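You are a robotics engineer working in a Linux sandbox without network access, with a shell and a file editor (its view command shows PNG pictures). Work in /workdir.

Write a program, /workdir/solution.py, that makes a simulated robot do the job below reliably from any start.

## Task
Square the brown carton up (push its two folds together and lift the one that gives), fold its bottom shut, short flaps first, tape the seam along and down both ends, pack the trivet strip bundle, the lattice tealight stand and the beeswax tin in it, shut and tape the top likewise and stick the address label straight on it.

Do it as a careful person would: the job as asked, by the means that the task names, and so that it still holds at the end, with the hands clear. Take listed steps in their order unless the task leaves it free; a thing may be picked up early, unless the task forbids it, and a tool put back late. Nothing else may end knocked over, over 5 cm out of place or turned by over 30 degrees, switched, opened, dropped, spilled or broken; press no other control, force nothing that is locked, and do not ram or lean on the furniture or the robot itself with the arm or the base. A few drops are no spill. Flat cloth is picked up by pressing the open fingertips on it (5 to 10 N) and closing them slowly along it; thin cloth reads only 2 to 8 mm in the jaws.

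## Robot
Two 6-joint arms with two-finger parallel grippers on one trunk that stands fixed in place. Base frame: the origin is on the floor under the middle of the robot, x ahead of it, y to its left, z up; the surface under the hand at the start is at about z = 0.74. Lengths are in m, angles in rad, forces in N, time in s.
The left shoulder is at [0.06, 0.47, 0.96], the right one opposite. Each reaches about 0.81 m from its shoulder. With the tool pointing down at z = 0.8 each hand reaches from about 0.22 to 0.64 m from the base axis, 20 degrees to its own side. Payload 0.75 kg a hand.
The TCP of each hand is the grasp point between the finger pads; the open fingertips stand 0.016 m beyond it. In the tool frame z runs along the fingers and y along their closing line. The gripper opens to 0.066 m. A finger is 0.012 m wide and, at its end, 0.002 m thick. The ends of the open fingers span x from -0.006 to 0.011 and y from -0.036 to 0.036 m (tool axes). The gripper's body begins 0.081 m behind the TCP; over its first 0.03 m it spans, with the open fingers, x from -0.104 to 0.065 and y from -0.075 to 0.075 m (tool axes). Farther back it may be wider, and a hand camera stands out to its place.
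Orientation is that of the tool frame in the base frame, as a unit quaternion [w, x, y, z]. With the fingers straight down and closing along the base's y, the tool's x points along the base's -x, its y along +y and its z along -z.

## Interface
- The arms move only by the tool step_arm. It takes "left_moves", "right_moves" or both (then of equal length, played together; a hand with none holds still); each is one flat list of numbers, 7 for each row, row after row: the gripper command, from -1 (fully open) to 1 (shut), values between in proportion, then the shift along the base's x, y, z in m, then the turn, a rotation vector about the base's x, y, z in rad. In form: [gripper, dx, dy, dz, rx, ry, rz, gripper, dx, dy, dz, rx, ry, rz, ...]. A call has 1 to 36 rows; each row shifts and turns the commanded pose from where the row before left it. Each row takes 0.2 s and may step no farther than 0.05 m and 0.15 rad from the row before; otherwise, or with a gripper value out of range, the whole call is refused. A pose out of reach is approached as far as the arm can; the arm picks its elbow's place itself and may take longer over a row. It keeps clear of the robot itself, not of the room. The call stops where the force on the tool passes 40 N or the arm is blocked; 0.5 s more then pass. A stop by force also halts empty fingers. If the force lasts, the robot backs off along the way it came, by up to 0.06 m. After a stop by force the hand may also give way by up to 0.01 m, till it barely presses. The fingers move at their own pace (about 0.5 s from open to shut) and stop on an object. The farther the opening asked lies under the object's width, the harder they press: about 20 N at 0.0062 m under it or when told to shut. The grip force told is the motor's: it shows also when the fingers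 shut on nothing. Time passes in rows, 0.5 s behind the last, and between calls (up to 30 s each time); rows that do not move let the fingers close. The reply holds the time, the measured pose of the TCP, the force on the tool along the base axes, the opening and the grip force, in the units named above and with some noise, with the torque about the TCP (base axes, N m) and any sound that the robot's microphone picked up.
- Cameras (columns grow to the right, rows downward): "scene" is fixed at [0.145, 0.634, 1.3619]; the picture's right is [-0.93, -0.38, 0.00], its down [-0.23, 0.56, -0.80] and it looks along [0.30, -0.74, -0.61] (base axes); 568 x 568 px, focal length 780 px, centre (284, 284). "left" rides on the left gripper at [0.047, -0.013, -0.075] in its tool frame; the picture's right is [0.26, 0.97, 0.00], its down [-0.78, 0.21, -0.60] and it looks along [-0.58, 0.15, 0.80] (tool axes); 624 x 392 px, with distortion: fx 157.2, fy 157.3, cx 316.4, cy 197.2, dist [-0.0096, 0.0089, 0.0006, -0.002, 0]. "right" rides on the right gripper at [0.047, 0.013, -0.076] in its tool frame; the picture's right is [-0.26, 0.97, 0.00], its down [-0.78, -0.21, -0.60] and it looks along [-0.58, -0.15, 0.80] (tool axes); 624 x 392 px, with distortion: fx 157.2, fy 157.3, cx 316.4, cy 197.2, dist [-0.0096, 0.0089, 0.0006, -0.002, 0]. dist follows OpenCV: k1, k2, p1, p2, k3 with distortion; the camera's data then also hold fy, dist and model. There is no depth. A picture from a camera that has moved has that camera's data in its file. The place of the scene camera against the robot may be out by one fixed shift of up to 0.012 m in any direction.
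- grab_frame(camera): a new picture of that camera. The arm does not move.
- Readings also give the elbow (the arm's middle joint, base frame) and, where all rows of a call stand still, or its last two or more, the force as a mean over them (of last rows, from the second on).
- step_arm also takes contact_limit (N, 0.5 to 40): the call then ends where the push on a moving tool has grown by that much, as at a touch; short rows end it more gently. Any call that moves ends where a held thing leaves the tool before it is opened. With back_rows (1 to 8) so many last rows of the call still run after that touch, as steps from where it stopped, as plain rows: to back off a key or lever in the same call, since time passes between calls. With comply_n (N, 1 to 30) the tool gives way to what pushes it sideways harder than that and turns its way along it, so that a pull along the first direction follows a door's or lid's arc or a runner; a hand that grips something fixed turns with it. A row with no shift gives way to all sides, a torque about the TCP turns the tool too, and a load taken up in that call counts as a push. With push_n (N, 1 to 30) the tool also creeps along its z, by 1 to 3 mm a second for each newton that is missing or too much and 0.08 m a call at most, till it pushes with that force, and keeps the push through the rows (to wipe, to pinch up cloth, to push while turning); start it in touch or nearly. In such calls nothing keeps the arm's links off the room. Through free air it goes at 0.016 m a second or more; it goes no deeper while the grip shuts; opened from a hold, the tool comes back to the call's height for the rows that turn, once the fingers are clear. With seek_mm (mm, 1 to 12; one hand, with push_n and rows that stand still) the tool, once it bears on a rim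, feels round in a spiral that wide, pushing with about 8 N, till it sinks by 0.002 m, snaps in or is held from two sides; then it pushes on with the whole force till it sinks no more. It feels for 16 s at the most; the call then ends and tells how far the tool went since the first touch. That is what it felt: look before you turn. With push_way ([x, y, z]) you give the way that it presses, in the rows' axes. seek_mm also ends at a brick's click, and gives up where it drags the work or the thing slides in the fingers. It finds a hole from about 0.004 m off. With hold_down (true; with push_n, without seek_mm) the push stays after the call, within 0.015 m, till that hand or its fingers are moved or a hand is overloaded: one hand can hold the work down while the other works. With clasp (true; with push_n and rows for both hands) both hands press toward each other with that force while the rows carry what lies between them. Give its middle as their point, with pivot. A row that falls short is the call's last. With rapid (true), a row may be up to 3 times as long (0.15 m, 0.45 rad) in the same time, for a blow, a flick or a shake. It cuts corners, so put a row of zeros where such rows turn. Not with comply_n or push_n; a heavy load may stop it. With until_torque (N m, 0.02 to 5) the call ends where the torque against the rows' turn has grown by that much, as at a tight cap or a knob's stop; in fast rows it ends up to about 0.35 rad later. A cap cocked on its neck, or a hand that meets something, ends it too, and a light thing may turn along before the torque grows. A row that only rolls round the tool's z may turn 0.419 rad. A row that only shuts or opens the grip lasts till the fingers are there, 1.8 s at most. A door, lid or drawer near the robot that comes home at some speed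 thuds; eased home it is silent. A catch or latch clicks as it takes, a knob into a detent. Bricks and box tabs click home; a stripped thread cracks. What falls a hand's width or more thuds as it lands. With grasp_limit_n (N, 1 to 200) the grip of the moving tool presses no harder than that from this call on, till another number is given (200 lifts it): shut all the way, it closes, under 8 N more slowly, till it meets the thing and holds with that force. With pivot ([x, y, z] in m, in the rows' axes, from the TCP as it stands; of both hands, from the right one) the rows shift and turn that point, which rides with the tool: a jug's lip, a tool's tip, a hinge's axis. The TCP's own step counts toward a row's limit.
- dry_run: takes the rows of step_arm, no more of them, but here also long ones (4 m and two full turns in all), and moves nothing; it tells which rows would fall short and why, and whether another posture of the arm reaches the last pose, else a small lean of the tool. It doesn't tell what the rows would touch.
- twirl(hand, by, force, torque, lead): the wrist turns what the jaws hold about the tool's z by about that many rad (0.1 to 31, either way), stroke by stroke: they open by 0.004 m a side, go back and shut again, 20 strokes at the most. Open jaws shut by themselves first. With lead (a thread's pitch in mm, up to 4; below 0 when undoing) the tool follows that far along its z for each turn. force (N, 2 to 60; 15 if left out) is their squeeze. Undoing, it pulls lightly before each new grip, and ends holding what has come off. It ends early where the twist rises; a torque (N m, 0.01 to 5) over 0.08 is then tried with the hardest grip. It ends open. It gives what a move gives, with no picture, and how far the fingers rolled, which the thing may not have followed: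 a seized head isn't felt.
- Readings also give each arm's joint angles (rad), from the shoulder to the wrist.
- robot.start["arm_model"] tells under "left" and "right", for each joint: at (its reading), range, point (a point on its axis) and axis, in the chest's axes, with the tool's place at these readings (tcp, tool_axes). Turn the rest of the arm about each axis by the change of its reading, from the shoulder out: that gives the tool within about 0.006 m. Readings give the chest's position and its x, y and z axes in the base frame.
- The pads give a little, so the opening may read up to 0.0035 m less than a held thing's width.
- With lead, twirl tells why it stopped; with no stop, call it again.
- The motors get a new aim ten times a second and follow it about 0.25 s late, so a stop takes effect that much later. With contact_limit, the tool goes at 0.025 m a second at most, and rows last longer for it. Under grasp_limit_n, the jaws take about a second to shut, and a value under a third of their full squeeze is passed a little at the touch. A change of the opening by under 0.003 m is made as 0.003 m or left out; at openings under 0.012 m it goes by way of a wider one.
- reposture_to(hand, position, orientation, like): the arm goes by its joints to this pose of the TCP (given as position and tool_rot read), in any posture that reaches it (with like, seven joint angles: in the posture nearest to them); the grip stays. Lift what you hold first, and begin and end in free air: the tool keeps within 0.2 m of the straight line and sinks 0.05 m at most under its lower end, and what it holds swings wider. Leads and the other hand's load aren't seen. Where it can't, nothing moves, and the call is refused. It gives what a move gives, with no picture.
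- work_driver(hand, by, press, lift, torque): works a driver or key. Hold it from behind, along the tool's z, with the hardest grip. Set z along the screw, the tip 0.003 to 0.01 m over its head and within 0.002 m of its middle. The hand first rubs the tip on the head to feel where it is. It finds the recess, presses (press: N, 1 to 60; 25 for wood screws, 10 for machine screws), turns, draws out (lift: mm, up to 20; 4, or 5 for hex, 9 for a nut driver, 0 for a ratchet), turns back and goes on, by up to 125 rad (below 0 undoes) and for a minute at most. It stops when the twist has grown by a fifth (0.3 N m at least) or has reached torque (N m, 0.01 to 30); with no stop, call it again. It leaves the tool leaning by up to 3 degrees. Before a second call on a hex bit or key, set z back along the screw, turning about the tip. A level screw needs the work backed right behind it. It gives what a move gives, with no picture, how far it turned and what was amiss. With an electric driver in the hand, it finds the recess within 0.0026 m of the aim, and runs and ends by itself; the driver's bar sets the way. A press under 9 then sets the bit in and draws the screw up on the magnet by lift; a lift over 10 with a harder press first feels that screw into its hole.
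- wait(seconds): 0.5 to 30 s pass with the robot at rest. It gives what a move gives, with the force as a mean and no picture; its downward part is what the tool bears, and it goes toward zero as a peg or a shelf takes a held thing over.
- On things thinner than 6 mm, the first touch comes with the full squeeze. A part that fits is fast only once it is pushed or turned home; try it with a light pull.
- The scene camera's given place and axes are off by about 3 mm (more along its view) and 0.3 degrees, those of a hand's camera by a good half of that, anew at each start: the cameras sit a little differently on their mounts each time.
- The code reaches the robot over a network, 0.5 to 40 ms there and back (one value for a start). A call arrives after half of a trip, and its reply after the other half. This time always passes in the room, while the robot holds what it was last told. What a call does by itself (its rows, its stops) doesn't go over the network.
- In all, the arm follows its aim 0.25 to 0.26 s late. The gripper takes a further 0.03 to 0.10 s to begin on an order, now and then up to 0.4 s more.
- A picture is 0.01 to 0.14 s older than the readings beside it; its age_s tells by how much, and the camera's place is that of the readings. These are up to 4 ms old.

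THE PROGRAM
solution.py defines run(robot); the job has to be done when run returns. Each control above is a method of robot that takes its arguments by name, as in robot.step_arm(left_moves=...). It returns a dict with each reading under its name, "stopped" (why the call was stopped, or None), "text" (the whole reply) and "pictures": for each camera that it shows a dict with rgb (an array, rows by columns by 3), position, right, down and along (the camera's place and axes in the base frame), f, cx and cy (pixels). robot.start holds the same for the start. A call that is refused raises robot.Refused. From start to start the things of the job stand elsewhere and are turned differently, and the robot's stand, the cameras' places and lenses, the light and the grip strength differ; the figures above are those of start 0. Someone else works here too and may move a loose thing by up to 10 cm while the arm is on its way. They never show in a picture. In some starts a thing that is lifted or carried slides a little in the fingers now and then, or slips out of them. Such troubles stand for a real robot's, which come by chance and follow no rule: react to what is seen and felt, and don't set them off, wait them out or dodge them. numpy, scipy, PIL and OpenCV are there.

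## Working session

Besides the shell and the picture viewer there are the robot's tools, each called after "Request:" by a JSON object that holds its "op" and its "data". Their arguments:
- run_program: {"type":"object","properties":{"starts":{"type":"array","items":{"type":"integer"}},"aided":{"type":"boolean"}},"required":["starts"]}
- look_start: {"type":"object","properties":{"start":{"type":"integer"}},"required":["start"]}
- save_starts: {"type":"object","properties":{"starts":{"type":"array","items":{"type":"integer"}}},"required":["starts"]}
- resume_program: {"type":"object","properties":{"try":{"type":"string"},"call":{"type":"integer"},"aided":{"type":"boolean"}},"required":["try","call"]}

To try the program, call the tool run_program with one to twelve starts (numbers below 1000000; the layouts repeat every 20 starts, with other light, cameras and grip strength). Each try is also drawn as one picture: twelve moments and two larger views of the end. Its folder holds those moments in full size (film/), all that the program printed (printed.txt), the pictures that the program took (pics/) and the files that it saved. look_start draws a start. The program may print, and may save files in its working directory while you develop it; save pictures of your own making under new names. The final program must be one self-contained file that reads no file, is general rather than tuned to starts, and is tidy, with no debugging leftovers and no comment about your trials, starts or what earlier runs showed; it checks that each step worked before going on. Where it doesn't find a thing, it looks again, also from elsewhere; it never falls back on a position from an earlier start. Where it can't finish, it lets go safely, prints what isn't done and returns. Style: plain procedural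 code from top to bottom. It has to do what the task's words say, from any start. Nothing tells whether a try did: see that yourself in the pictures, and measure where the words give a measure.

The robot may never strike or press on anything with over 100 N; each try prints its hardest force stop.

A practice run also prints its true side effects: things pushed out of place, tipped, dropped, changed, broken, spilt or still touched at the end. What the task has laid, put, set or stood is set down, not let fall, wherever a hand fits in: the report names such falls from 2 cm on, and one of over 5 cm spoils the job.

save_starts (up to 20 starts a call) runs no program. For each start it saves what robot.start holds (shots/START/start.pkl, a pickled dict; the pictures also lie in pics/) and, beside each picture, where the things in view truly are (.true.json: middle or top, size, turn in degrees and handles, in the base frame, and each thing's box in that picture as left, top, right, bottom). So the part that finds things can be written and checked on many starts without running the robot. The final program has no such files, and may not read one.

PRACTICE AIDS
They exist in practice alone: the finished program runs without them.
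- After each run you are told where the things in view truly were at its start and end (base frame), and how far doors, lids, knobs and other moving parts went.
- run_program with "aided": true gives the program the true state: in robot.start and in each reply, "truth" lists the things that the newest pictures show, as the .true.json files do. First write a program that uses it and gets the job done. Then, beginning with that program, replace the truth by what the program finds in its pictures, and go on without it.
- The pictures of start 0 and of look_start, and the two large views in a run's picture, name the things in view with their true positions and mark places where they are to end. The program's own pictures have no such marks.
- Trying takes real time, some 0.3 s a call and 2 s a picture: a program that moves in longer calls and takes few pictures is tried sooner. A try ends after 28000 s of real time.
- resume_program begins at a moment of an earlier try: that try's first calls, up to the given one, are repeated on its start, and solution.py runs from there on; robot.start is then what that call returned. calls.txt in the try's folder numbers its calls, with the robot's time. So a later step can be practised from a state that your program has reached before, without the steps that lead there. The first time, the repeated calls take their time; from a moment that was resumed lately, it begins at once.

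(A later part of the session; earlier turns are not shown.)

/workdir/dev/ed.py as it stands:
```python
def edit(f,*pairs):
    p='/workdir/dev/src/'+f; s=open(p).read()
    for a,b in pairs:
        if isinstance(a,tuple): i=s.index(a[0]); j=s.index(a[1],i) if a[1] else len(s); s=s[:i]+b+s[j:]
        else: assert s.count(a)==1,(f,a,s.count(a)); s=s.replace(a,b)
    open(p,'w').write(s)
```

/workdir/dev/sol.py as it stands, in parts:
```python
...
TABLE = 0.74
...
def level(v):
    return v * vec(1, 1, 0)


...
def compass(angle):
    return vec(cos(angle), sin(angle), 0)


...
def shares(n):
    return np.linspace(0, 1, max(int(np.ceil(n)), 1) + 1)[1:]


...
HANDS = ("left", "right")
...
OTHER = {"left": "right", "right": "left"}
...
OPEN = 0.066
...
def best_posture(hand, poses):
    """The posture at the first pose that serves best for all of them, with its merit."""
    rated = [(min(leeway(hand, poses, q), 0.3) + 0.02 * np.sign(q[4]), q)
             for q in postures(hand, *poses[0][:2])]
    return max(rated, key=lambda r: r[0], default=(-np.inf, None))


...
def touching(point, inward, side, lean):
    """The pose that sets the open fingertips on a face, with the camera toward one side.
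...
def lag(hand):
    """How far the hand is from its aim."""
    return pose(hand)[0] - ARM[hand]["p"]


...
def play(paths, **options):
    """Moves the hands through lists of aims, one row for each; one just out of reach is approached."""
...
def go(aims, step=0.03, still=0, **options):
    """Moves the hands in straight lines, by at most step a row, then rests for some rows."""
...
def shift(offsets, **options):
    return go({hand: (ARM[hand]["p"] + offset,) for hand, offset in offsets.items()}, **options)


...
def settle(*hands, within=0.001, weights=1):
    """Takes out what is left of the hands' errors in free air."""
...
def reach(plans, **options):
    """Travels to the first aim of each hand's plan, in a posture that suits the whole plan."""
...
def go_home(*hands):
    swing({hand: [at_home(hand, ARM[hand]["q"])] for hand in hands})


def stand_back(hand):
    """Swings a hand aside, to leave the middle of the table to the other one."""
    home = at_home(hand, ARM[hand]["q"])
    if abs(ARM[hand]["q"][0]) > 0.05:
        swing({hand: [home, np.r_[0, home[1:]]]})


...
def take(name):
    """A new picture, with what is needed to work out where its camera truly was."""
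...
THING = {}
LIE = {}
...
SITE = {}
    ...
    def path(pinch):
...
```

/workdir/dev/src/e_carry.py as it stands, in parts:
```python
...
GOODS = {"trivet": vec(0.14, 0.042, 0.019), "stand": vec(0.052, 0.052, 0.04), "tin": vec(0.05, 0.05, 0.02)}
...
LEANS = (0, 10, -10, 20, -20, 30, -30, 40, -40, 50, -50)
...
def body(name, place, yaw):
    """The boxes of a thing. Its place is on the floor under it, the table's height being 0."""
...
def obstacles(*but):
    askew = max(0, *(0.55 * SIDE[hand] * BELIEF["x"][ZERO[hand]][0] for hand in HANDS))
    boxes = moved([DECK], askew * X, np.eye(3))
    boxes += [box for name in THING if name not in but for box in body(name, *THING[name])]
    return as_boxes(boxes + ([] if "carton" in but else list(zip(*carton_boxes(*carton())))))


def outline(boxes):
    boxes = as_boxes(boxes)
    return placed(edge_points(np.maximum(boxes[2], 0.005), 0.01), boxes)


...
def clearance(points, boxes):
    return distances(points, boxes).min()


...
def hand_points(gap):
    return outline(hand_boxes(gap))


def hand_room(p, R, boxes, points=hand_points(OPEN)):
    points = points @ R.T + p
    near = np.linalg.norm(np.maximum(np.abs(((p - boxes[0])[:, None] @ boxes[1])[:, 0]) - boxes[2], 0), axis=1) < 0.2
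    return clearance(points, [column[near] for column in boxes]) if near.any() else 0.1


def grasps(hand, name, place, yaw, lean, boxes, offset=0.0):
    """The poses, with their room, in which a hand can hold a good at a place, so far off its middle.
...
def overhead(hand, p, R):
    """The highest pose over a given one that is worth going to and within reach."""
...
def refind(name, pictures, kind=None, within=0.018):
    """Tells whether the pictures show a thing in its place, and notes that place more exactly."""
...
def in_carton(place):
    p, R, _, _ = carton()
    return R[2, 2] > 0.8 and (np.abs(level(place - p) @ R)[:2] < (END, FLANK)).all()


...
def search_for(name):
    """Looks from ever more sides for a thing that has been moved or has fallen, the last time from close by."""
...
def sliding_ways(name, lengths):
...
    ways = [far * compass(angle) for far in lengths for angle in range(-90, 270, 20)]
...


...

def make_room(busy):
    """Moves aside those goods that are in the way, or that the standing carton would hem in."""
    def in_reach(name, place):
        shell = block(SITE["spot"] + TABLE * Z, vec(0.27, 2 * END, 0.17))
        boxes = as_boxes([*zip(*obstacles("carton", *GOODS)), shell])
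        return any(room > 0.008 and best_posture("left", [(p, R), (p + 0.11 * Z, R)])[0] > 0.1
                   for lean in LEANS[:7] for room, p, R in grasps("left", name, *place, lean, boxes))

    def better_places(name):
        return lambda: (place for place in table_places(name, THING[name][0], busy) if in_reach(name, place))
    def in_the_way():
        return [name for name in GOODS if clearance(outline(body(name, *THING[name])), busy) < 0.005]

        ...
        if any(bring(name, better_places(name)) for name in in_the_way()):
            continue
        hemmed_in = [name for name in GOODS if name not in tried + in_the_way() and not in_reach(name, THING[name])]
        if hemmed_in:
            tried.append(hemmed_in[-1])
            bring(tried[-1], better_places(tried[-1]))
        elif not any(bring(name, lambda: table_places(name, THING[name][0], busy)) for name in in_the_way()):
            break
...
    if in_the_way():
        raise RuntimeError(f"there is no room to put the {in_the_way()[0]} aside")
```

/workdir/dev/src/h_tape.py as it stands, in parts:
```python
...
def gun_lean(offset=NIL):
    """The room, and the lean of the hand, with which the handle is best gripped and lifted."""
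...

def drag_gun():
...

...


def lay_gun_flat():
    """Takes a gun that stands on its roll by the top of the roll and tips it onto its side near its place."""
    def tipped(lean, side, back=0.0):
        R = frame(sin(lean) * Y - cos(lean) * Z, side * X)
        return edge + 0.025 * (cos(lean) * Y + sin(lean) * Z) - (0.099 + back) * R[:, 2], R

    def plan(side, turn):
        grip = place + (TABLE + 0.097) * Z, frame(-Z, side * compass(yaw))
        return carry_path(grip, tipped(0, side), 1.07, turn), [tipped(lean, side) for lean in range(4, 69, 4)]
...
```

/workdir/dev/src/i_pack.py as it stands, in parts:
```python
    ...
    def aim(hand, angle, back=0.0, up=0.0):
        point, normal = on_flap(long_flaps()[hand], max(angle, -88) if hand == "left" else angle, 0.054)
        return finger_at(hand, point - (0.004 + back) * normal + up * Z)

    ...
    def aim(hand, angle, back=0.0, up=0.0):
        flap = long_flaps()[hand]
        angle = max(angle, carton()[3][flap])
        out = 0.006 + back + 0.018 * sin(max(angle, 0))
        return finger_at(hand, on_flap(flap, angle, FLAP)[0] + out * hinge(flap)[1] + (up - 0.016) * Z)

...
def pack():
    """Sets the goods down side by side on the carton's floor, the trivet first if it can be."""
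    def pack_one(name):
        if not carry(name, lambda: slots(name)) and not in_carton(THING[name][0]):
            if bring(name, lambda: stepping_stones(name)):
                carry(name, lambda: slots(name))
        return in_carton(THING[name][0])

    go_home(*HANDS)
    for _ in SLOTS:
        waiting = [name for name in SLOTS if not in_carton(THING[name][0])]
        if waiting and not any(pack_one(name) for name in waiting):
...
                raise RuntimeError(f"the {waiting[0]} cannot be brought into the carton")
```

View /tmp/m.png

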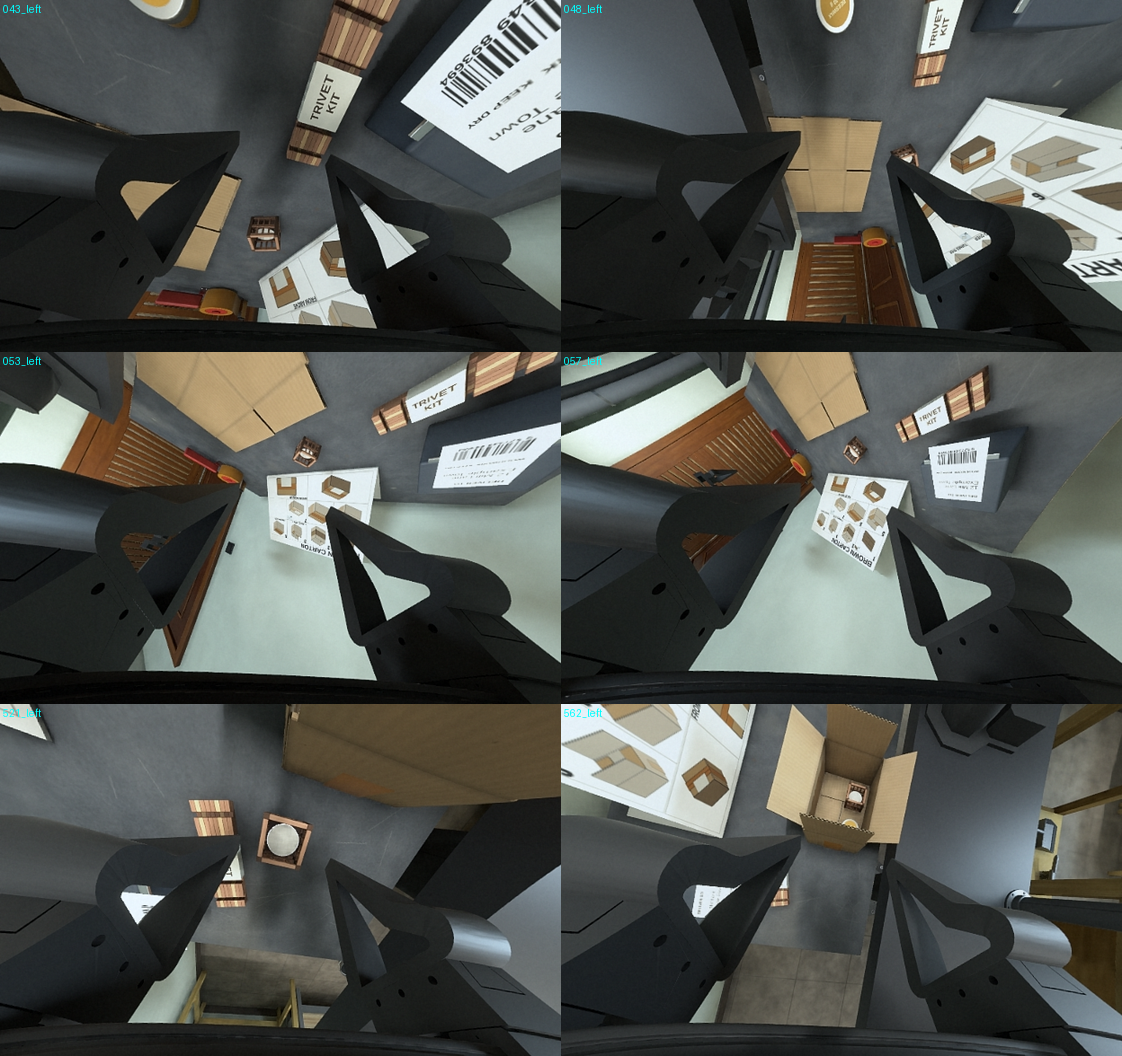

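```bash
cd /workdir && python3 - <<'E'
import sys; sys.path.insert(0,'/workdir/dev')
from ed import edit
edit('e_carry.py',
('''def make_room(busy):
''','''def sliding_ways(name, distances_tried):
    """The shifts over the table by which a thing meets nothing else."""
    shape, boxes = outline(body(name, *THING[name])), obstacles(name)
    least = min(clearance(shape, boxes), 0.007) - 0.002
    ways = [far * compass(angle) for far in distances_tried for angle in range(-90, 270, 20)]
    return [way for way in ways if all(clearance(shape + t * way, boxes) > least for t in shares(6))]


def slide(name, spot, ways, gap, force):
    """Slides a thing, under fingertips that press on a spot of it, by the first way that a hand can go."""
    def plan(way, hand, lean, side):
        aims = [(*touching(spot + t * way, -Z, compass(side), lean), gap) for t in np.linspace(0, 1, 16)]
        room = min(hand_room(*aim[:2], boxes, hand_points(gap)) for aim in aims[::5])
        return min(room, 0.01, 0.1 * best_posture(hand, aims)[0]), hand, aims, way

    boxes, (place, yaw) = obstacles(name), THING[name]
    choices = list(itertools.product(HANDS[::-1], (0, 20, -20), range(0, 360, 30)))
    plans = (max((plan(way, *choice) for choice in choices), key=lambda p: p[0]) for way in ways[:8])
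    _, hand, aims, way = next((p for p in plans if p[0] > 0.002), [None] * 4)
    if not hand:
        return False
    stand_back(OTHER[hand])
    reach({hand: [(*overhead(hand, *aims[0][:2]), OPEN)] + aims})
    if name in GOODS and not refind(name, [take(hand)]):
        go_home(hand)
        search_for(name)
        return True
    aims = [(point + THING[name][0] - place, *rest) for point, *rest in aims]
    go({hand: (aims[0][0] + 0.03 * Z, *aims[0][1:])})
    settle(hand, within=0.002)
    go({hand: (*aims[0], -4 * Z)}, step=0.006, free=False)
    play({hand: [(point + lag(hand) * Z, *rest, -force * Z) for point, *rest in aims[:1] + aims]}, free=False)
    shift({hand: 0.025 * Z}, step=0.008, free=False)
    go({hand: overhead(hand, *aims[-1][:2])})
    go_home(hand)
    THING[name] = THING[name][0] + way, yaw
    return True


def slide_clear(name):
    """Slides a good that cannot be gripped where it lies to where it can be."""
    def merit(way):
        rooms = [room for hand in HANDS for lean in LEANS[:5]
                 for room, *_ in grasps(hand, name, place + way, yaw, lean, obstacles(name))[:1]]
        return np.minimum(rooms, 0.012).sum() - 0.1 * np.linalg.norm(way)

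    (place, yaw), shape = THING[name], outline(body(name, *THING[name]))
    ways = [way for way in sliding_ways(name, (0.04, 0.08)) if (shape + way)[:, 0].min() > 0.225
            and (place + way)[1] < max(place[1], THING["label"][0][1] + 0.06)]
    top = {"fallen trivet": 0.038, "fallen stand": 0.05}.get(LIE.get(name), 0.021)
    if not in_carton(place) and slide(name, place + (TABLE + top) * Z, sorted(ways, key=merit)[::-1], 0, 7):
        search_for(name)


def make_room(busy):
'''),
('''    if in_the_way():
        raise RuntimeError(f"there is no room to put the {in_the_way()[0]} aside")
''','''    for name in in_the_way():
        slide_clear(name)
    if in_the_way():
        raise RuntimeError(f"there is no room to put the {in_the_way()[0]} aside")
'''))
edit('h_tape.py',
(('def drag_gun():','def lay_gun_flat'),
'''def drag_gun():
    """Slides the gun by its roll to where the handle can be gripped; tells whether that could be done."""
    def merit(way):
        astray = np.linalg.norm(THING["gun"][0] + way - SITE["gun"][0])
        return gun_lean(way)[0] + gun_lean(0.7 * way)[0] - 0.01 * astray

    roll = level(body("gun", *THING["gun"])[1][0]) + (TABLE + 0.058) * Z
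    ways = [way for way in sliding_ways("gun", (0.07, 0.13, 0.2))
            if 0.28 < (roll + way)[0] < 0.6 and (roll + way)[1] > SITE["gun"][0][1] - 0.08]
    return slide("gun", roll, sorted(ways, key=merit)[::-1], 0.03, 10)


'''))
edit('i_pack.py',
('''            raise RuntimeError(f"the {waiting[0]} cannot be brought into the carton")
''','''            slide_clear(waiting[0])
            if not pack_one(waiting[0]):
                raise RuntimeError(f"the {waiting[0]} cannot be brought into the carton")
'''))
E
sed -i 's/distances_tried/lengths/g' dev/src/e_carry.py; dev/final; grep -l "MARK splay" runs/*/printed.txt | tail -12; grep -n "1\.21\|drawn_in" dev/src/*.py
```

```text
runs/091_start44/printed.txt
runs/091_start47/printed.txt
runs/091_start49/printed.txt
runs/091_start50/printed.txt
runs/098_start25/printed.txt
runs/098_start35/printed.txt
runs/098_start48/printed.txt
runs/098_start49/printed.txt
runs/098_start52/printed.txt
runs/106_start54/printed.txt
runs/106_start55/printed.txt
runs/106_start56/printed.txt
dev/src/h_tape.py:44:def drawn_in(p):
dev/src/h_tape.py:90:    over = postures("right", drawn_in(arc[0][0]) + 0.04 * Z, arc[0][1])[int(ARM["right"]["q"][4] < 0)]
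dev/src/h_tape.py:261:            go({"right": (drawn_in(ARM["right"]["p"]),)}, step=0.025)
```

```bash
cd /workdir; ls dev dev/src; wc -l dev/src/*; cat dev/final; cat dev/src/a_geometry.py dev/src/b_arm.py
```

```text
dev:
__pycache__
box.py
build
cal.py
cal2.py
cal3.py
cal4.py
cal5.py
crop.py
d1.py
dall.py
ddeck.py
dmap.py
dry
dry.py
dsum
ed.py
ends.py
f
fallen.py
final
final.py
fr2.py
fric.py
g
greg.py
kin.py
layouts.pkl
lib0.py
lib1.py
lib2.py
lk.py
looks.py
looks2.py
maps.py
mont.py
ov.py
p
plot.py
pnp.py
pp
reg.py
s
sh.py
sol.py
src
sreg.py
st.py
stack.py
sv.py
top.py
truth.py
vis.py
w.py

dev/src:
a_geometry.py
b_arm.py
c_vision.py
d_find.py
e_carry.py
f_carton.py
g_flaps.py
h_tape.py
i_pack.py
j_label.py
z_run.py
    83 dev/src/a_geometry.py
   345 dev/src/b_arm.py
   406 dev/src/c_vision.py
   245 dev/src/d_find.py
   390 dev/src/e_carry.py
   237 dev/src/f_carton.py
   169 dev/src/g_flaps.py
   275 dev/src/h_tape.py
   111 dev/src/i_pack.py
   113 dev/src/j_label.py
   114 dev/src/z_run.py
  2488 total
#!/usr/bin/env python3
import re,glob,subprocess
subprocess.run('/workdir/dev/build')
s=''.join(open(f).read()+'\n\n' for f in sorted(glob.glob('/workdir/dev/src/*.py')))
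s=''.join(l for l in s.splitlines(True) if not l.lstrip().startswith("print('   "))
s=re.sub(r'\n{4,}','\n\n\n',s).rstrip()+'\n'
open('/workdir/dev/final.py','w').write(s)
for k,l in enumerate(s.splitlines(),1):
    if len(l)>120: print(k,len(l),l)
"""Erects a carton, tapes its bottom, packs three goods, tapes its top and labels it.

The program first calibrates both arms and all cameras on the flat carton. From then on it
fits a model of the carton to the edges in its pictures before and after every step.
Lengths are in m, forces in N, joint angles in rad and all other angles in degrees.
"""
import contextlib
import functools
import itertools

import cv2
import numpy as np
from scipy.ndimage import maximum_filter1d
from scipy.spatial.transform import Rotation

X, Y, Z = np.eye(3)
NIL = np.zeros(3)
TABLE = 0.74


# ---------------------------------------------------------------- geometry

def vec(*values):
    return np.array(values, float)


def unit(v):
    return v / np.linalg.norm(v)


def level(v):
    return v * vec(1, 1, 0)


def cos(angle):
    return np.cos(np.radians(angle))


def sin(angle):
    return np.sin(np.radians(angle))


def wrap(angle, period=360):
    return (angle + period / 2) % period - period / 2


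def heading(v):
    return np.degrees(np.arctan2(v[1], v[0]))


def compass(angle):
    return vec(cos(angle), sin(angle), 0)


def rotation(vector):
    return cv2.Rodrigues(np.asarray(vector, float))[0]


def about(axis, angle):
    return rotation(np.radians(angle) * axis)


def turn_between(a, b):
    """The rotation vector, in rad, that takes the axes a to the axes b."""
    return Rotation.from_matrix(b @ a.T).as_rotvec()


def frame(z, x):
    """Axes with the given z whose x lies as near to the given x as it can."""
    z = unit(z)
    y = unit(np.cross(z, x))
    return np.column_stack([np.cross(y, z), y, z])


def blend(a, b, t):
    """The pose that lies the share t of the way from pose a to pose b."""
    return a[0] + t * (b[0] - a[0]), rotation(t * turn_between(a[1], b[1])) @ a[1]


def shares(n):
    return np.linspace(0, 1, max(int(np.ceil(n)), 1) + 1)[1:]


# ---------------------------------------------------------------- arm model

HANDS = ("left", "right")
SIDE = {"left": 1, "right": -1}
OTHER = {"left": "right", "right": "left"}
SHOULDER = {"left": vec(0.06, 0.47, 0.96), "right": vec(0.06, -0.47, 0.96)}
JOINT_SIGN = {"left": vec(-1, 1, 1, -1, 1, -1), "right": vec(1, 1, 1, 1, 1, 1)}
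LINKS = ((Z, NIL), (Y, vec(0.0595, 0, 0.3)), (Y, 0.2 * Z), (Z, 0.1 * Z), (Y, 0.1 * Z), (Z, 0.1 * Z))
LOWEST = vec(-3.0, -1.78, 0.07, -2.98, -1.78, -2.95)
HIGHEST = vec(3.0, 1.19, 3.07, 2.98, 2.15, 2.95)
STIFFNESS = vec(80, 160, 160, 50, 80, 20)
FRICTION = vec(0.004, 0.0115, 0.009, 0.003, 0.002, 0.005)
SAG = vec(0, -0.0175, -0.009, 0, 0, 0)
HOME = {"left": vec(-0.7, -0.1, 1.75), "right": vec(-0.1, -0.2, 1.85)}
OPEN = 0.066
TIP = 0.016


def chain(hand, q):
    """The tool's pose at the joint angles q, and a point and the axis of each joint."""
    p, R = SHOULDER[hand], np.eye(3)
    points, axes = [], []
    for angle, (axis, link) in zip(q, LINKS):
        points.append(p)
        axes.append(R @ axis)
        R = R @ rotation(angle * axis)
        p = p + R @ link
    return p, R, np.array(points), np.array(axes)


def forward(hand, q):
    return chain(hand, q)[:2]


def jacobian(hand, q):
    p, _, points, axes = chain(hand, q)
    return np.cross(axes, p - points).T


def postures(hand, p, R):
    """The joint angles that reach a pose, one set for each way of bending the wrist."""
    wrist = p - 0.2 * R[:, 2] - SHOULDER[hand]
    upper, offset = np.hypot(0.0595, 0.3), np.arctan2(0.0595, 0.3)
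    bend = (wrist @ wrist - upper ** 2 - 0.09) / (0.6 * upper)
    if abs(bend) > 0.95:
        return []
    bend = np.arccos(bend)
    q1 = np.arctan2(wrist[1], wrist[0])
    q2 = np.arccos(unit(wrist)[2]) - np.arctan2(0.3 * np.sin(bend), upper + 0.3 * np.cos(bend))
    M = (rotation(q1 * Z) @ rotation((q2 + bend) * Y)).T @ R
    return [vec(q1, q2 - offset, bend + offset, np.arctan2(s * M[1, 2], s * M[0, 2]),
                s * np.arccos(np.clip(M[2, 2], -1, 1)), np.arctan2(s * M[2, 1], -s * M[2, 0]))
            for s in (1, -1)]


def inverse(hand, p, R, near):
    """The joint angles for a pose that carry on from the posture near, or None."""
    found = [q for q in postures(hand, p, R) if q[4] * near[4] >= 0]
    return near + wrap(found[0] - near, 2 * np.pi) if found else None


def drawn_to_reach(hand, p, R):
    """A pose, brought nearer to the shoulder if the arm is too short for it."""
    wrist = p - 0.2 * R[:, 2] - SHOULDER[hand]
    return p - max(np.linalg.norm(wrist) - 0.597, 0) * unit(wrist), R


def leeway(hand, poses, q):
    """How far the joints stay from their limits along the poses, from the posture q on."""
    least = np.inf
    for p, R, *_ in poses:
        q = inverse(hand, p, R, q)
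        if q is None:
            return -np.inf
        least = min(least, *(q - LOWEST), *(HIGHEST - q), abs(q[4]) - 0.1)
    return least


def best_posture(hand, poses):
    """The posture at the first pose that serves best for all of them, with its merit."""
    rated = [(min(leeway(hand, poses, q), 0.3) + 0.02 * np.sign(q[4]), q)
             for q in postures(hand, *poses[0][:2])]
    return max(rated, key=lambda r: r[0], default=(-np.inf, None))


def tip_at(point, R):
    """The pose that puts the ends of the fingers at a point."""
    return point - TIP * R[:, 2], R


def touching(point, inward, side, lean):
    """The pose that sets the open fingertips on a face, with the camera toward one side.

    A positive lean takes the wrist toward that side too.
    """
    R = frame(cos(lean) * inward - sin(lean) * side, side)
    return point - R @ vec(np.clip(0.0025 + 0.001 * lean, -0.006, 0.011), 0, TIP), R


# ---------------------------------------------------------------- moving
# An aim is (position, axes, opening, push); what is left out or None stays as it is, except
# that the push goes back to zero. Aims are true poses: the joints' zero errors, sag and
# friction are made up for, and a push is made by commanding the soft joints past the aim.

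LINK = {}
ARM = {}
GUN = {}


def call(name, **arguments):
    try:
        reply = getattr(LINK["robot"], name)(**arguments)
    except LINK["robot"].Refused as refusal:
        raise RuntimeError(f"the robot refused a call ({refusal})") from refusal
    if "left_position" in reply:
        LINK["reading"] = reply
    return reply


def read_pose(hand):
    w, x, y, z = LINK["reading"][hand + "_tool_rot"]
    return vec(*LINK["reading"][hand + "_position"]), Rotation.from_quat([x, y, z, w]).as_matrix()


def read_joints(hand):
    q = np.delete(LINK["reading"][hand + "_joint angles"], 2) * JOINT_SIGN[hand]
    J = jacobian(hand, q)
    error = read_pose(hand)[0] - forward(hand, q)[0]
    return q + J.T @ np.linalg.solve(J @ J.T + 1e-3 * np.eye(3), error)


def joints(hand):
    return read_joints(hand) + BELIEF["x"][ZERO[hand]]


def pose(hand):
    return forward(hand, joints(hand))


def fingertips(hand):
    p, R = pose(hand)
    return p + TIP * R[:, 2]


def lag(hand):
    """How far the hand is from its aim."""
    return pose(hand)[0] - ARM[hand]["p"]


def opening(hand):
    return LINK["reading"][hand + "_finger_gap"]


def allowed(hand, q):
    zero = BELIEF["x"][ZERO[hand]]
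    return np.clip(q, LOWEST + zero, HIGHEST + zero)


def adopt(hand):
    """Takes the place where the hand has come to rest as its aim."""
    p, R = pose(hand)
    ARM[hand].update(p=p, R=R, q=joints(hand), push=NIL, way=np.zeros(6), sent=read_pose(hand))


def send(commands, **options):
    """Plays lists of commanded (position, axes, opening), cut into rows that are allowed."""
    rows = {hand: [] for hand in commands}
    for step in zip(*commands.values()):
        ends = [(ARM[hand]["sent"], end) for hand, end in zip(commands, step)]
        count = max(max(np.linalg.norm(b[0] - a[0]) / 0.049,
                        np.linalg.norm(turn_between(a[1], b[1])) / 0.148) for a, b in ends)
        count = len(shares(count))
        for hand, (a, b) in zip(commands, ends):
            row = [1 - 2 * b[2] / OPEN, *(b[0] - a[0]) / count, *turn_between(a[1], b[1]) / count]
            rows[hand] += [row] * count
            ARM[hand]["sent"] = b[:2]
    for first in range(0, len(rows[hand]), 36):
        moves = {h + "_moves": np.ravel(r[first:first + 36]).tolist() for h, r in rows.items()}
        reply = call("step_arm", **moves, **options)
        if reply["stopped"] or "out of reach" in reply["text"] or "would meet" in reply["text"]:
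            for hand in commands:
                adopt(hand)
            raise RuntimeError(f"a move was cut short ({reply['stopped'] or 'no room'})")
    return reply


def off_deck(p, R, gap):
    """A pose, shifted ahead if the robot would refuse it for meeting its own deck."""
    points = hand_points(gap) @ R.T + p - DECK[0] - DECK[2] - vec(0.007, 0, 0.004)
    return p - points[points[:, 2] < 0, 0].min(initial=0) * X, R, gap


def command(hand):
    """The pose to command so that the hand truly gets to its aim and pushes as wanted."""
    arm = ARM[hand]
    stretch = np.linalg.norm(level(chain(hand, arm["q"])[2][2:].mean(0) - SHOULDER[hand]))
    lost = (SAG + FRICTION * arm["way"]) * vec(1, stretch / 0.36, 1, 1, 1, 1)
    bent = jacobian(hand, arm["q"]).T @ arm["push"] / STIFFNESS
    q = arm["q"] - BELIEF["x"][ZERO[hand]] + arm["bias"] + lost + bent
    return off_deck(*forward(hand, np.clip(q, LOWEST - 0.025, HIGHEST + 0.025)), arm["gap"])


def follow(paths, free=True, **options):
    """Plays lists of (joint angles, opening, push). In free air the arms' sag is learnt."""
    count = max(map(len, paths.values()))
    before = {hand: joints(hand) for hand in paths}
    commands = {hand: [] for hand in paths}
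    for hand, path in paths.items():
        arm = ARM[hand]
        for q, gap, push in path + path[-1:] * (count - len(path)):
            arm.update(way=np.clip(arm["way"] + (q - arm["q"]) / 0.002, -1, 1), q=q, gap=gap, push=push)
            commands[hand].append(command(hand))
        arm["p"], arm["R"] = forward(hand, q)
    reply = send(commands, **options)
    for hand in paths:
        arm, q = ARM[hand], joints(hand)
        if free and not arm["push"].any():
            turned = np.abs(q - before[hand]) > 0.004
            arm["bias"] = arm["bias"] + 0.5 * np.clip(arm["q"] - q, -0.02, 0.02) * turned
    return reply


def complete(hand, aim):
    arm = ARM[hand]
    given = itertools.zip_longest(aim, (arm["p"], arm["R"], arm["gap"], NIL))
    return tuple(usual if value is None else value for value, usual in given)


def play(paths, **options):
    """Moves the hands through lists of aims, one row for each; one just out of reach is approached."""
    steps = {hand: [] for hand in paths}
    for hand, aims in paths.items():
        q = ARM[hand]["q"]
        for p, R, gap, push in (complete(hand, aim) for aim in aims):
            near = drawn_to_reach(hand, p, R)
            q = inverse(hand, *near, q)
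            if q is None or np.abs(allowed(hand, q) - q).max() > 0.15 or np.linalg.norm(near[0] - p) > 0.03:
                raise RuntimeError(f"the {hand} hand cannot reach {p.round(2)}")
            steps[hand].append((allowed(hand, q), gap, push))
    return follow(steps, **options)


def go(aims, step=0.03, still=0, **options):
    """Moves the hands in straight lines, by at most step a row, then rests for some rows."""
    ends = {hand: (complete(hand, (None, None, None, ARM[hand]["push"])), complete(hand, aim))
            for hand, aim in aims.items()}
    count = max(max(np.linalg.norm(b[0] - a[0]) / step, np.linalg.norm(b[3] - a[3]) / 5,
                    np.linalg.norm(turn_between(a[1], b[1])) / 0.12) for a, b in ends.values())
    times = [*shares(count)] + [1] * still
    return play({hand: [(*blend(a, b, t), b[2], a[3] + t * (b[3] - a[3])) for t in times]
                 for hand, (a, b) in ends.items()}, **options)


def shift(offsets, **options):
    return go({hand: (ARM[hand]["p"] + offset,) for hand, offset in offsets.items()}, **options)


def both(aim, *arguments, **named):
    return {hand: aim(hand, *arguments, **named) for hand in HANDS}


def settle(*hands, within=0.001, weights=1):
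    """Takes out what is left of the hands' errors in free air."""
    for _ in range(3):
        commands = {}
        for hand in hands:
            arm = ARM[hand]
            error = (arm["p"] - pose(hand)[0]) * weights
            if np.abs(error).max() > within:
                J = jacobian(hand, arm["q"])[:, :3]
                change = np.r_[J.T @ np.linalg.solve(J @ J.T + 1e-3 * np.eye(3), error), NIL]
                change *= np.abs(change) > 0.001
                way = np.where(change, np.sign(change), arm["way"])
                arm.update(bias=arm["bias"] + change - 0.15 * FRICTION * (way - arm["way"]), way=way)
                commands[hand] = [command(hand)]
        if not commands:
            return
        send(commands)


def softness(hand, way):
    """How far the hand gives along a way, in m/N."""
    return np.sum((way @ jacobian(hand, ARM[hand]["q"])) ** 2 / STIFFNESS)


def reposture(hand, q):
    """Sends a hand in free air to a posture close by, which also renews its commanded pose."""
    arm = ARM[hand]
    arm.update(q=q, push=NIL, way=np.zeros(6))
    arm["p"], arm["R"] = forward(hand, q)
    arm["sent"] = p, R = command(hand)[:2]
    call("reposture_to", hand=hand, position=p.tolist(),
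         orientation=np.roll(Rotation.from_matrix(R).as_quat(), 1).tolist(),
         like=np.insert(q * JOINT_SIGN[hand], 2, 0).tolist())


def swing(goals, gaps=None, pace=0.14):
    """Moves the arms by their joints through lists of postures."""
    paths = {}
    for hand, stops in goals.items():
        gap = (gaps or {}).get(hand, ARM[hand]["gap"])
        paths[hand] = [(a + t * (b - a), gap, NIL) for a, b in zip([ARM[hand]["q"]] + stops, stops)
                       for t in shares(np.abs((b - a) * vec(1.5, 1.5, 1.5, 1, 1, 1)).max() / pace)]
    follow(paths)


def at_home(hand, q):
    return np.r_[HOME[hand], q[3:]]


def travel(goals, gaps=None, pace=0.14):
    """Takes the arms to new postures by way of their high places, where the wrists turn."""
    stops = {hand: [at_home(hand, ARM[hand]["q"])] for hand in goals}
    for hand, q in goals.items():
        if q[4] * ARM[hand]["q"][4] < 0:
            straight = at_home(hand, (q + ARM[hand]["q"]) / 2)
            straight[4] = -0.2 * np.sign(q[4])
            swing({hand: stops[hand] + [straight]}, pace=pace)
            reposture(hand, straight * vec(1, 1, 1, 1, -1, 1))
            stops[hand] = []
    swing({hand: stops[hand] + [at_home(hand, q), q] for hand, q in goals.items()}, gaps, pace)


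def reach(plans, **options):
    """Travels to the first aim of each hand's plan, in a posture that suits the whole plan."""
    goals = {}
    for hand, aims in plans.items():
        merit, q = best_posture(hand, [drawn_to_reach(hand, *aim[:2]) for aim in aims])
        if merit < -0.12:
            raise RuntimeError(f"the {hand} hand cannot work at {aims[0][0].round(2)}")
        goals[hand] = allowed(hand, q)
    travel(goals, {hand: complete(hand, aims[0])[2] for hand, aims in plans.items()}, **options)


def go_home(*hands):
    swing({hand: [at_home(hand, ARM[hand]["q"])] for hand in hands})


def stand_back(hand):
    """Swings a hand aside, to leave the middle of the table to the other one."""
    home = at_home(hand, ARM[hand]["q"])
    if abs(ARM[hand]["q"][0]) > 0.05:
        swing({hand: [home, np.r_[0, home[1:]]]})
```

```bash
cd /workdir; cat dev/src/h_tape.py
```

```text
# ---------------------------------------------------------------- taping
# The gun's x runs along its handle to its head and its y toward its roll. It is gripped from
# above as it lies, and swings down in the fingers as it is lifted. While it is held, GUN has
# its place in the tool's axes and how far it is turned there.

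ROLLER, ROLLER_RADIUS = vec(0.235, -0.0335, 0), 0.012
GUN_BOXES = [(NIL, np.eye(3), vec(0.058, 0.0095, 0.0135)),
             *[(vec(0.13, 0.028, 0), about(Z, a), vec(0.053, 0.0105, 0.024)) for a in np.arange(0, 180, 22.5)],
             (vec(0.155, 0.005, -0.027), np.eye(3), vec(0.085, 0.03, 0.002))]


def in_hand(state):
    return state[:3], rotation(state[3:]) @ np.column_stack([Z, Y, -X])


def measure_gun(first=False):
    """Fits the gun's handle and roll to a picture from the hand that holds it."""
    def model(y):
        return seen_from(as_boxes(moved(moved(GUN_BOXES, *in_hand(guess + y)), *pose("right"))), *camera_pose(picture))

    box, place, direction = edge_points(as_boxes(GUN_BOXES)[2], 0.003)
    edges = [column[(box == 0) | (box < 9) & (direction[:, 0] == 0)] for column in (box, place, direction)]
    picture = take("right")
    for widening, swung in ((1, 0), (2.5, 0), (2.5, -0.18), (2.5, 0.18), (4, 0))[first:]:
        guess = GUN["state"] + vec(0, 0, 0, 0, swung, 0)
        spread = vec(0.002 * widening, 0.001, 0.003 * widening, 0.06, 0.05 * widening, 0.015)
        fit = max((fit_edges(picture, picture["card"], edges, model, np.diag(spread ** 2)) for _ in range(5)),
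                  key=lambda f: f["score"])
        if opening("right") > 0.015 and fit["share"] > 0.62:
            GUN["state"] = guess + fit["y"]
            return
    raise RuntimeError("the tape gun is not in the hand as it should be")


def gun_arc(rise, head=0.244, length=0.252, lean=20):
    """The pose of the hand that holds the gun's handle while its head rests on the table."""
    place, way, upturned = THING["gun"][0], compass(THING["gun"][1]), LIE.get("gun") == "fallen gun"
    height = TABLE + 0.015 + (0.007 if upturned else 0.014) * cos(rise) + length * sin(rise)
    p = place + (head - length * cos(rise)) * way + height * Z
    lean = min(lean, 400 * (p[0] - 0.24))
    return p, frame(sin(lean) * way - cos(lean) * Z, way if upturned else -way)


def drawn_in(p):
    """A point nearer to the robot, from where the hanging gun gets past the leaflet."""
    return vec(min(p[0], 0.36), *p[1:])


def gun_lift(first_lean):
    return [gun_arc(rise, 0.244 - 0.0015 * rise, lean=np.interp(rise, (20, 70), (first_lean, 20)))
            for rise in range(0, 73, 4)]


def gun_lean(offset=NIL):
    """The room, and the lean of the hand, with which the handle is best gripped and lifted."""
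    def room(lean):
        arc = [(p + offset, R) for p, R in gun_lift(lean)]
        return min(*(hand_room(*aim, boxes, hand_points(0.05)) for aim in arc[::2]), 0.2 * (arc[0][0][0] - 0.27),
                   hand_room(*arc[0], head, hand_points(0.05)), 0.006, 0.1 * best_posture("right", arc)[0] + 0.006)

    boxes, head = obstacles("gun"), as_boxes(moved(body("gun", *THING["gun"])[1:], offset, np.eye(3)))
    return max(((room(lean), lean) for lean in (20, 0, 35, -20)), key=lambda rated: rated[0])


def take_gun():
    """Grips the handle and lifts it till the gun hangs."""
    room, lean = gun_lean()
    arc = gun_lift(lean)
    if room < -0.008:
        raise RuntimeError("the tape gun lies where it cannot be gripped")
    reach({"right": [(arc[0][0] + 0.1 * Z, arc[0][1], OPEN), *arc]})
    upturned = LIE.get("gun") == "fallen gun"
    GUN["state"] = vec(0.01, 0, 0.015, 0, 0.12, 0) if upturned else vec(-0.006, 0, 0.016, 0, -0.05, 0)
    if not refind("gun", [take("right")], "handle" if upturned else "gun", within=0.03):
        raise RuntimeError("the tape gun has been moved")
    arc = gun_lift(lean)
    go({"right": (arc[0][0] + 0.04 * Z, arc[0][1], 0.05)})
    settle("right", within=0.002)
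    go({"right": arc[0]}, step=0.015)
    go({"right": (None, None, 0)}, still=3)
    play({"right": arc}, free=False)
    shift({"right": 0.07 * Z}, step=0.012, still=2)
    THING["gun"], LIE["gun"] = SITE["gun"], "gun"
    measure_gun(first=True)


def put_gun():
    p, R = in_hand(GUN["state"])
    arc = [gun_arc(rise, 0.244, (p + R @ ROLLER)[2] + 0.01, 20 + rise / 6) for rise in range(76, -1, -4)]
    over = postures("right", drawn_in(arc[0][0]) + 0.04 * Z, arc[0][1])[int(ARM["right"]["q"][4] < 0)]
    swing({"right": [over]}, pace=0.1)
    go({"right": (arc[0][0] + 0.04 * Z,)}, step=0.02)
    go({"right": arc[0]}, step=0.01, free=False)
    play({"right": arc}, free=False)
    go({"right": (None, None, 0.05)}, still=2)
    GUN.clear()
    shift({"right": 0.1 * Z}, step=0.02)


def drag_gun():
    """Slides the gun by its roll to where the handle can be gripped; tells whether that could be done."""
    def merit(way):
        astray = np.linalg.norm(THING["gun"][0] + way - SITE["gun"][0])
        return gun_lean(way)[0] + gun_lean(0.7 * way)[0] - 0.01 * astray

    roll = level(body("gun", *THING["gun"])[1][0]) + (TABLE + 0.058) * Z
    ways = [way for way in sliding_ways("gun", (0.07, 0.13, 0.2))
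            if 0.28 < (roll + way)[0] < 0.6 and (roll + way)[1] > SITE["gun"][0][1] - 0.08]
    return slide("gun", roll, sorted(ways, key=merit)[::-1], 0.03, 10)


def lay_gun_flat():
    """Takes a gun that stands on its roll by the top of the roll and tips it onto its side near its place."""
    def tipped(lean, side, back=0.0):
        R = frame(sin(lean) * Y - cos(lean) * Z, side * X)
        return edge + 0.025 * (cos(lean) * Y + sin(lean) * Z) - (0.099 + back) * R[:, 2], R

    def plan(side, turn):
        grip = place + (TABLE + 0.097) * Z, frame(-Z, side * compass(yaw))
        return carry_path(grip, tipped(0, side), 1.07, turn), [tipped(lean, side) for lean in range(4, 69, 4)]

    (place, yaw), edge = THING["gun"], vec(0.44, SITE["gun"][0][1] + 0.12, TABLE)
    side, turn = max(itertools.product((-1, 1), (-yaw % 360, -yaw % -360)),
                     key=lambda choice: best_posture("right", sum(plan(*choice), []))[0] - abs(choice[1]) / 2000)
    path, tipping = plan(side, turn)
    reach({"right": [(path[0][0] + 0.05 * Z - 0.02 * path[0][1][:, 0], path[0][1], OPEN), *path, *tipping]})
    merit, seen, _ = best_match("roll", [take("right")], (place, 0.03, 0.03), 0.002, [yaw])
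    place = seen + (place - seen) @ compass(yaw) * compass(yaw)
    path, tipping = plan(side, turn)
    print('   roll',merit,place,hand_room(*path[1], obstacles("gun")))
    if merit < LOOKS["roll"][0]:
        raise RuntimeError("the tape gun's roll is not where it seemed to be")
    go({"right": (path[1][0] + 0.035 * Z,)})
    settle("right", within=0.002)
    go({"right": path[1]}, step=0.005, free=False)
    go({"right": (None, None, 0)}, still=3)
    go({"right": path[2]}, step=0.015, free=False)
    play({"right": path[3:-1]})
    go({"right": path[-1]}, step=0.015, free=False)
    play({"right": tipping}, free=False)
    go({"right": (None, None, OPEN)}, still=3)
    go({"right": tipped(68, side, 0.07)}, step=0.01)
    shift({"right": 0.1 * Z})
    THING["gun"] = level(edge) - vec(0.11, 0.1, 0), 0


def fetch_gun():
    """Brings a gun that has been dropped or moved back to its place."""
    for _ in range(4):
        search_for("gun")
        if LIE["gun"] in ON_ROLL:
            lay_gun_flat()
        elif gun_lean()[0] > 0.002 or not drag_gun():
            take_gun()
            return put_gun()
    raise RuntimeError("the tape gun could not be brought back")


def on_seam(ahead, up):
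    """The point so far to the right of the upper seam's middle and so high above it."""
    return carton()[0] + ahead * seamwise() + (LID + up) * Z


def seamwise():
    return unit(level(outward(carton()[1], "right")))


def gun_aim(ahead, up, lean, push=NIL):
    """Puts the roller's middle at a point by the seam, with the handle leaning to the right."""
    head, roll = -cos(lean) * Z - sin(lean) * seamwise(), sin(lean) * Z - cos(lean) * seamwise()
    p, axes = in_hand(GUN["state"])
    swung = unit(axes[:, 0] * vec(1, 0, 1))
    R = np.column_stack([head, roll, np.cross(head, roll)]) @ np.array([swung, Y, np.cross(swung, Y)])
    return on_seam(ahead, up) - R @ (p + axes @ ROLLER), R, 0, push


def holding_aim(ahead, up, push=NIL):
    """Puts the left fingertips on both sides of a point by the seam."""
    return *tip_at(on_seam(ahead, up), frame(seamwise() - Z, Z)), 0.054, push


def hold_flaps():
    reach({"left": [(*holding_aim(-0.1, 0.08)[:2], OPEN), holding_aim(-0.08, 0), holding_aim(-0.13, -0.05)]})
    look("left", slide=0.001)
    go({"left": holding_aim(-0.08, 0.055)})
    settle("left", within=0.002)
    for up, force in ((0.035, 1), (0.02, 5), (0.002, 9)):
        go({"left": holding_aim(-0.08, up, -force * Z)}, step=0.008, free=False)
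    expect(flaps=dict.fromkeys(upper_flaps(), 90))
    look("left", slide=0.003)
    if fingertips("left")[2] > on_seam(0, 0.008)[2]:
        raise RuntimeError("the long flaps would not lie flat")


def tape_along(force):
    """Rolls from the middle of the seam out over its right end."""
    go({"right": gun_aim(0.02, 0.04, 18)}, step=0.02)
    measure_gun()
    go({"right": gun_aim(-0.002, 0.024, 18)}, step=0.015)
    settle("right", within=0.002)
    go({"right": gun_aim(-0.002, ROLLER_RADIUS, 18, -2 * Z)}, step=0.005, free=False)
    go({"right": gun_aim(-0.002, ROLLER_RADIUS, 18, -force * Z)}, still=1)
    up = ROLLER_RADIUS + lag("right")[2]
    play({"right": [gun_aim(x, up, 18 - 60 * x, -force * Z) for x in np.r_[-0.002, -0.002:0.135:0.005]]})
    go({"right": gun_aim(0.15, 0.015, 20)}, step=0.01, free=False)


def tape_down(force):
    """Rolls down the right end wall while the left hand backs the other one."""
    def aims(depth, back, push):
        return {"left": holding_aim(-END - 0.006 - back, -0.036, push * seamwise()),
                "right": gun_aim(END + ROLLER_RADIUS + back + felt, -depth, 88, -push * seamwise())}

    felt = 0
    go({"right": gun_aim(0.15, 0.01, 55)})
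    go({"right": aims(0.012, 0.022, 0)["right"]})
    go({"left": holding_aim(-0.08, 0.015)}, free=False)
    go({"left": holding_aim(-0.135, 0.015)})
    go({"left": aims(0, 0.012, 0)["left"]})
    for depth in (0.019, 0.015):
        measure_gun()
        go(aims(depth, 0.009, 0), step=0.01, free=False)
        settle(*HANDS, within=0.002)
        go(aims(depth, 0, 1), step=0.004, free=False)
        go(aims(depth, 0, force), still=1)
        felt += (lag("right") - lag("left")) @ seamwise()
    measure_gun()
    go(aims(0.05, 0, force), step=0.004)
    go(aims(0.045, 0.02, 0), step=0.01, free=False)
    go({"right": gun_aim(0.22, -0.02, 50)}, step=0.02)


def bare_spots():
    """Looks which pieces of the seam's right half, and of the wall below it, show no tape."""
    picture = look("right", slide=0.004)[0]
    across = np.cross(Z, seamwise()) * vec(-0.045, 0.045, -0.015, -0.006, 0.006, 0.015)[:, None]
    middles = [on_seam(x, 0) for x in np.arange(0.009, END, 0.0184)] + [on_seam(END, -z) for z in (0.013, 0.028, 0.044)]
    eye, axes = camera_pose(picture)
    rgb = lookup(picture["rgb"].astype("f4") + 3, project(picture, (np.array(middles)[:, None] + across - eye) @ axes))
    warmth = np.log(rgb[..., 0] / rgb[..., 2])
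    print('   tape',(np.sort(warmth[:, 2:])[:, -2] - warmth[:, :2].min(1)).round(2))
    return np.sort(warmth[:, 2:])[:, -2] - warmth[:, :2].min(1) < 0.2


def missing_tape():
    """How many pieces look bare from two sides, as glare can hide the tape from one."""
    bare = bare_spots()
    if bare.any():
        shift({"right": 0.06 * X}, step=0.02)
        bare &= bare_spots()
    return np.count_nonzero(bare)


def tape_half():
    """Tapes the right half of the upper seam and down the end wall, again if tape is missing."""
    go_home(*HANDS)
    for force in (7.5, 9, 10.5):
        hold_flaps()
        if not GUN:
            take_gun()
            go({"right": (drawn_in(ARM["right"]["p"]),)}, step=0.025)
        go({"right": gun_aim(0.28, 0.04, 8)}, step=0.025)
        tape_along(force)
        tape_down(force)
        go({"right": gun_aim(0.29, TABLE + 0.05 - on_seam(0, 0)[2], 8), "left": holding_aim(-0.16, 0.06)}, step=0.02)
        bare = missing_tape()
        if not bare:
            break
    put_gun()
    if bare > 1:
        raise RuntimeError("the tape would not stick")
```

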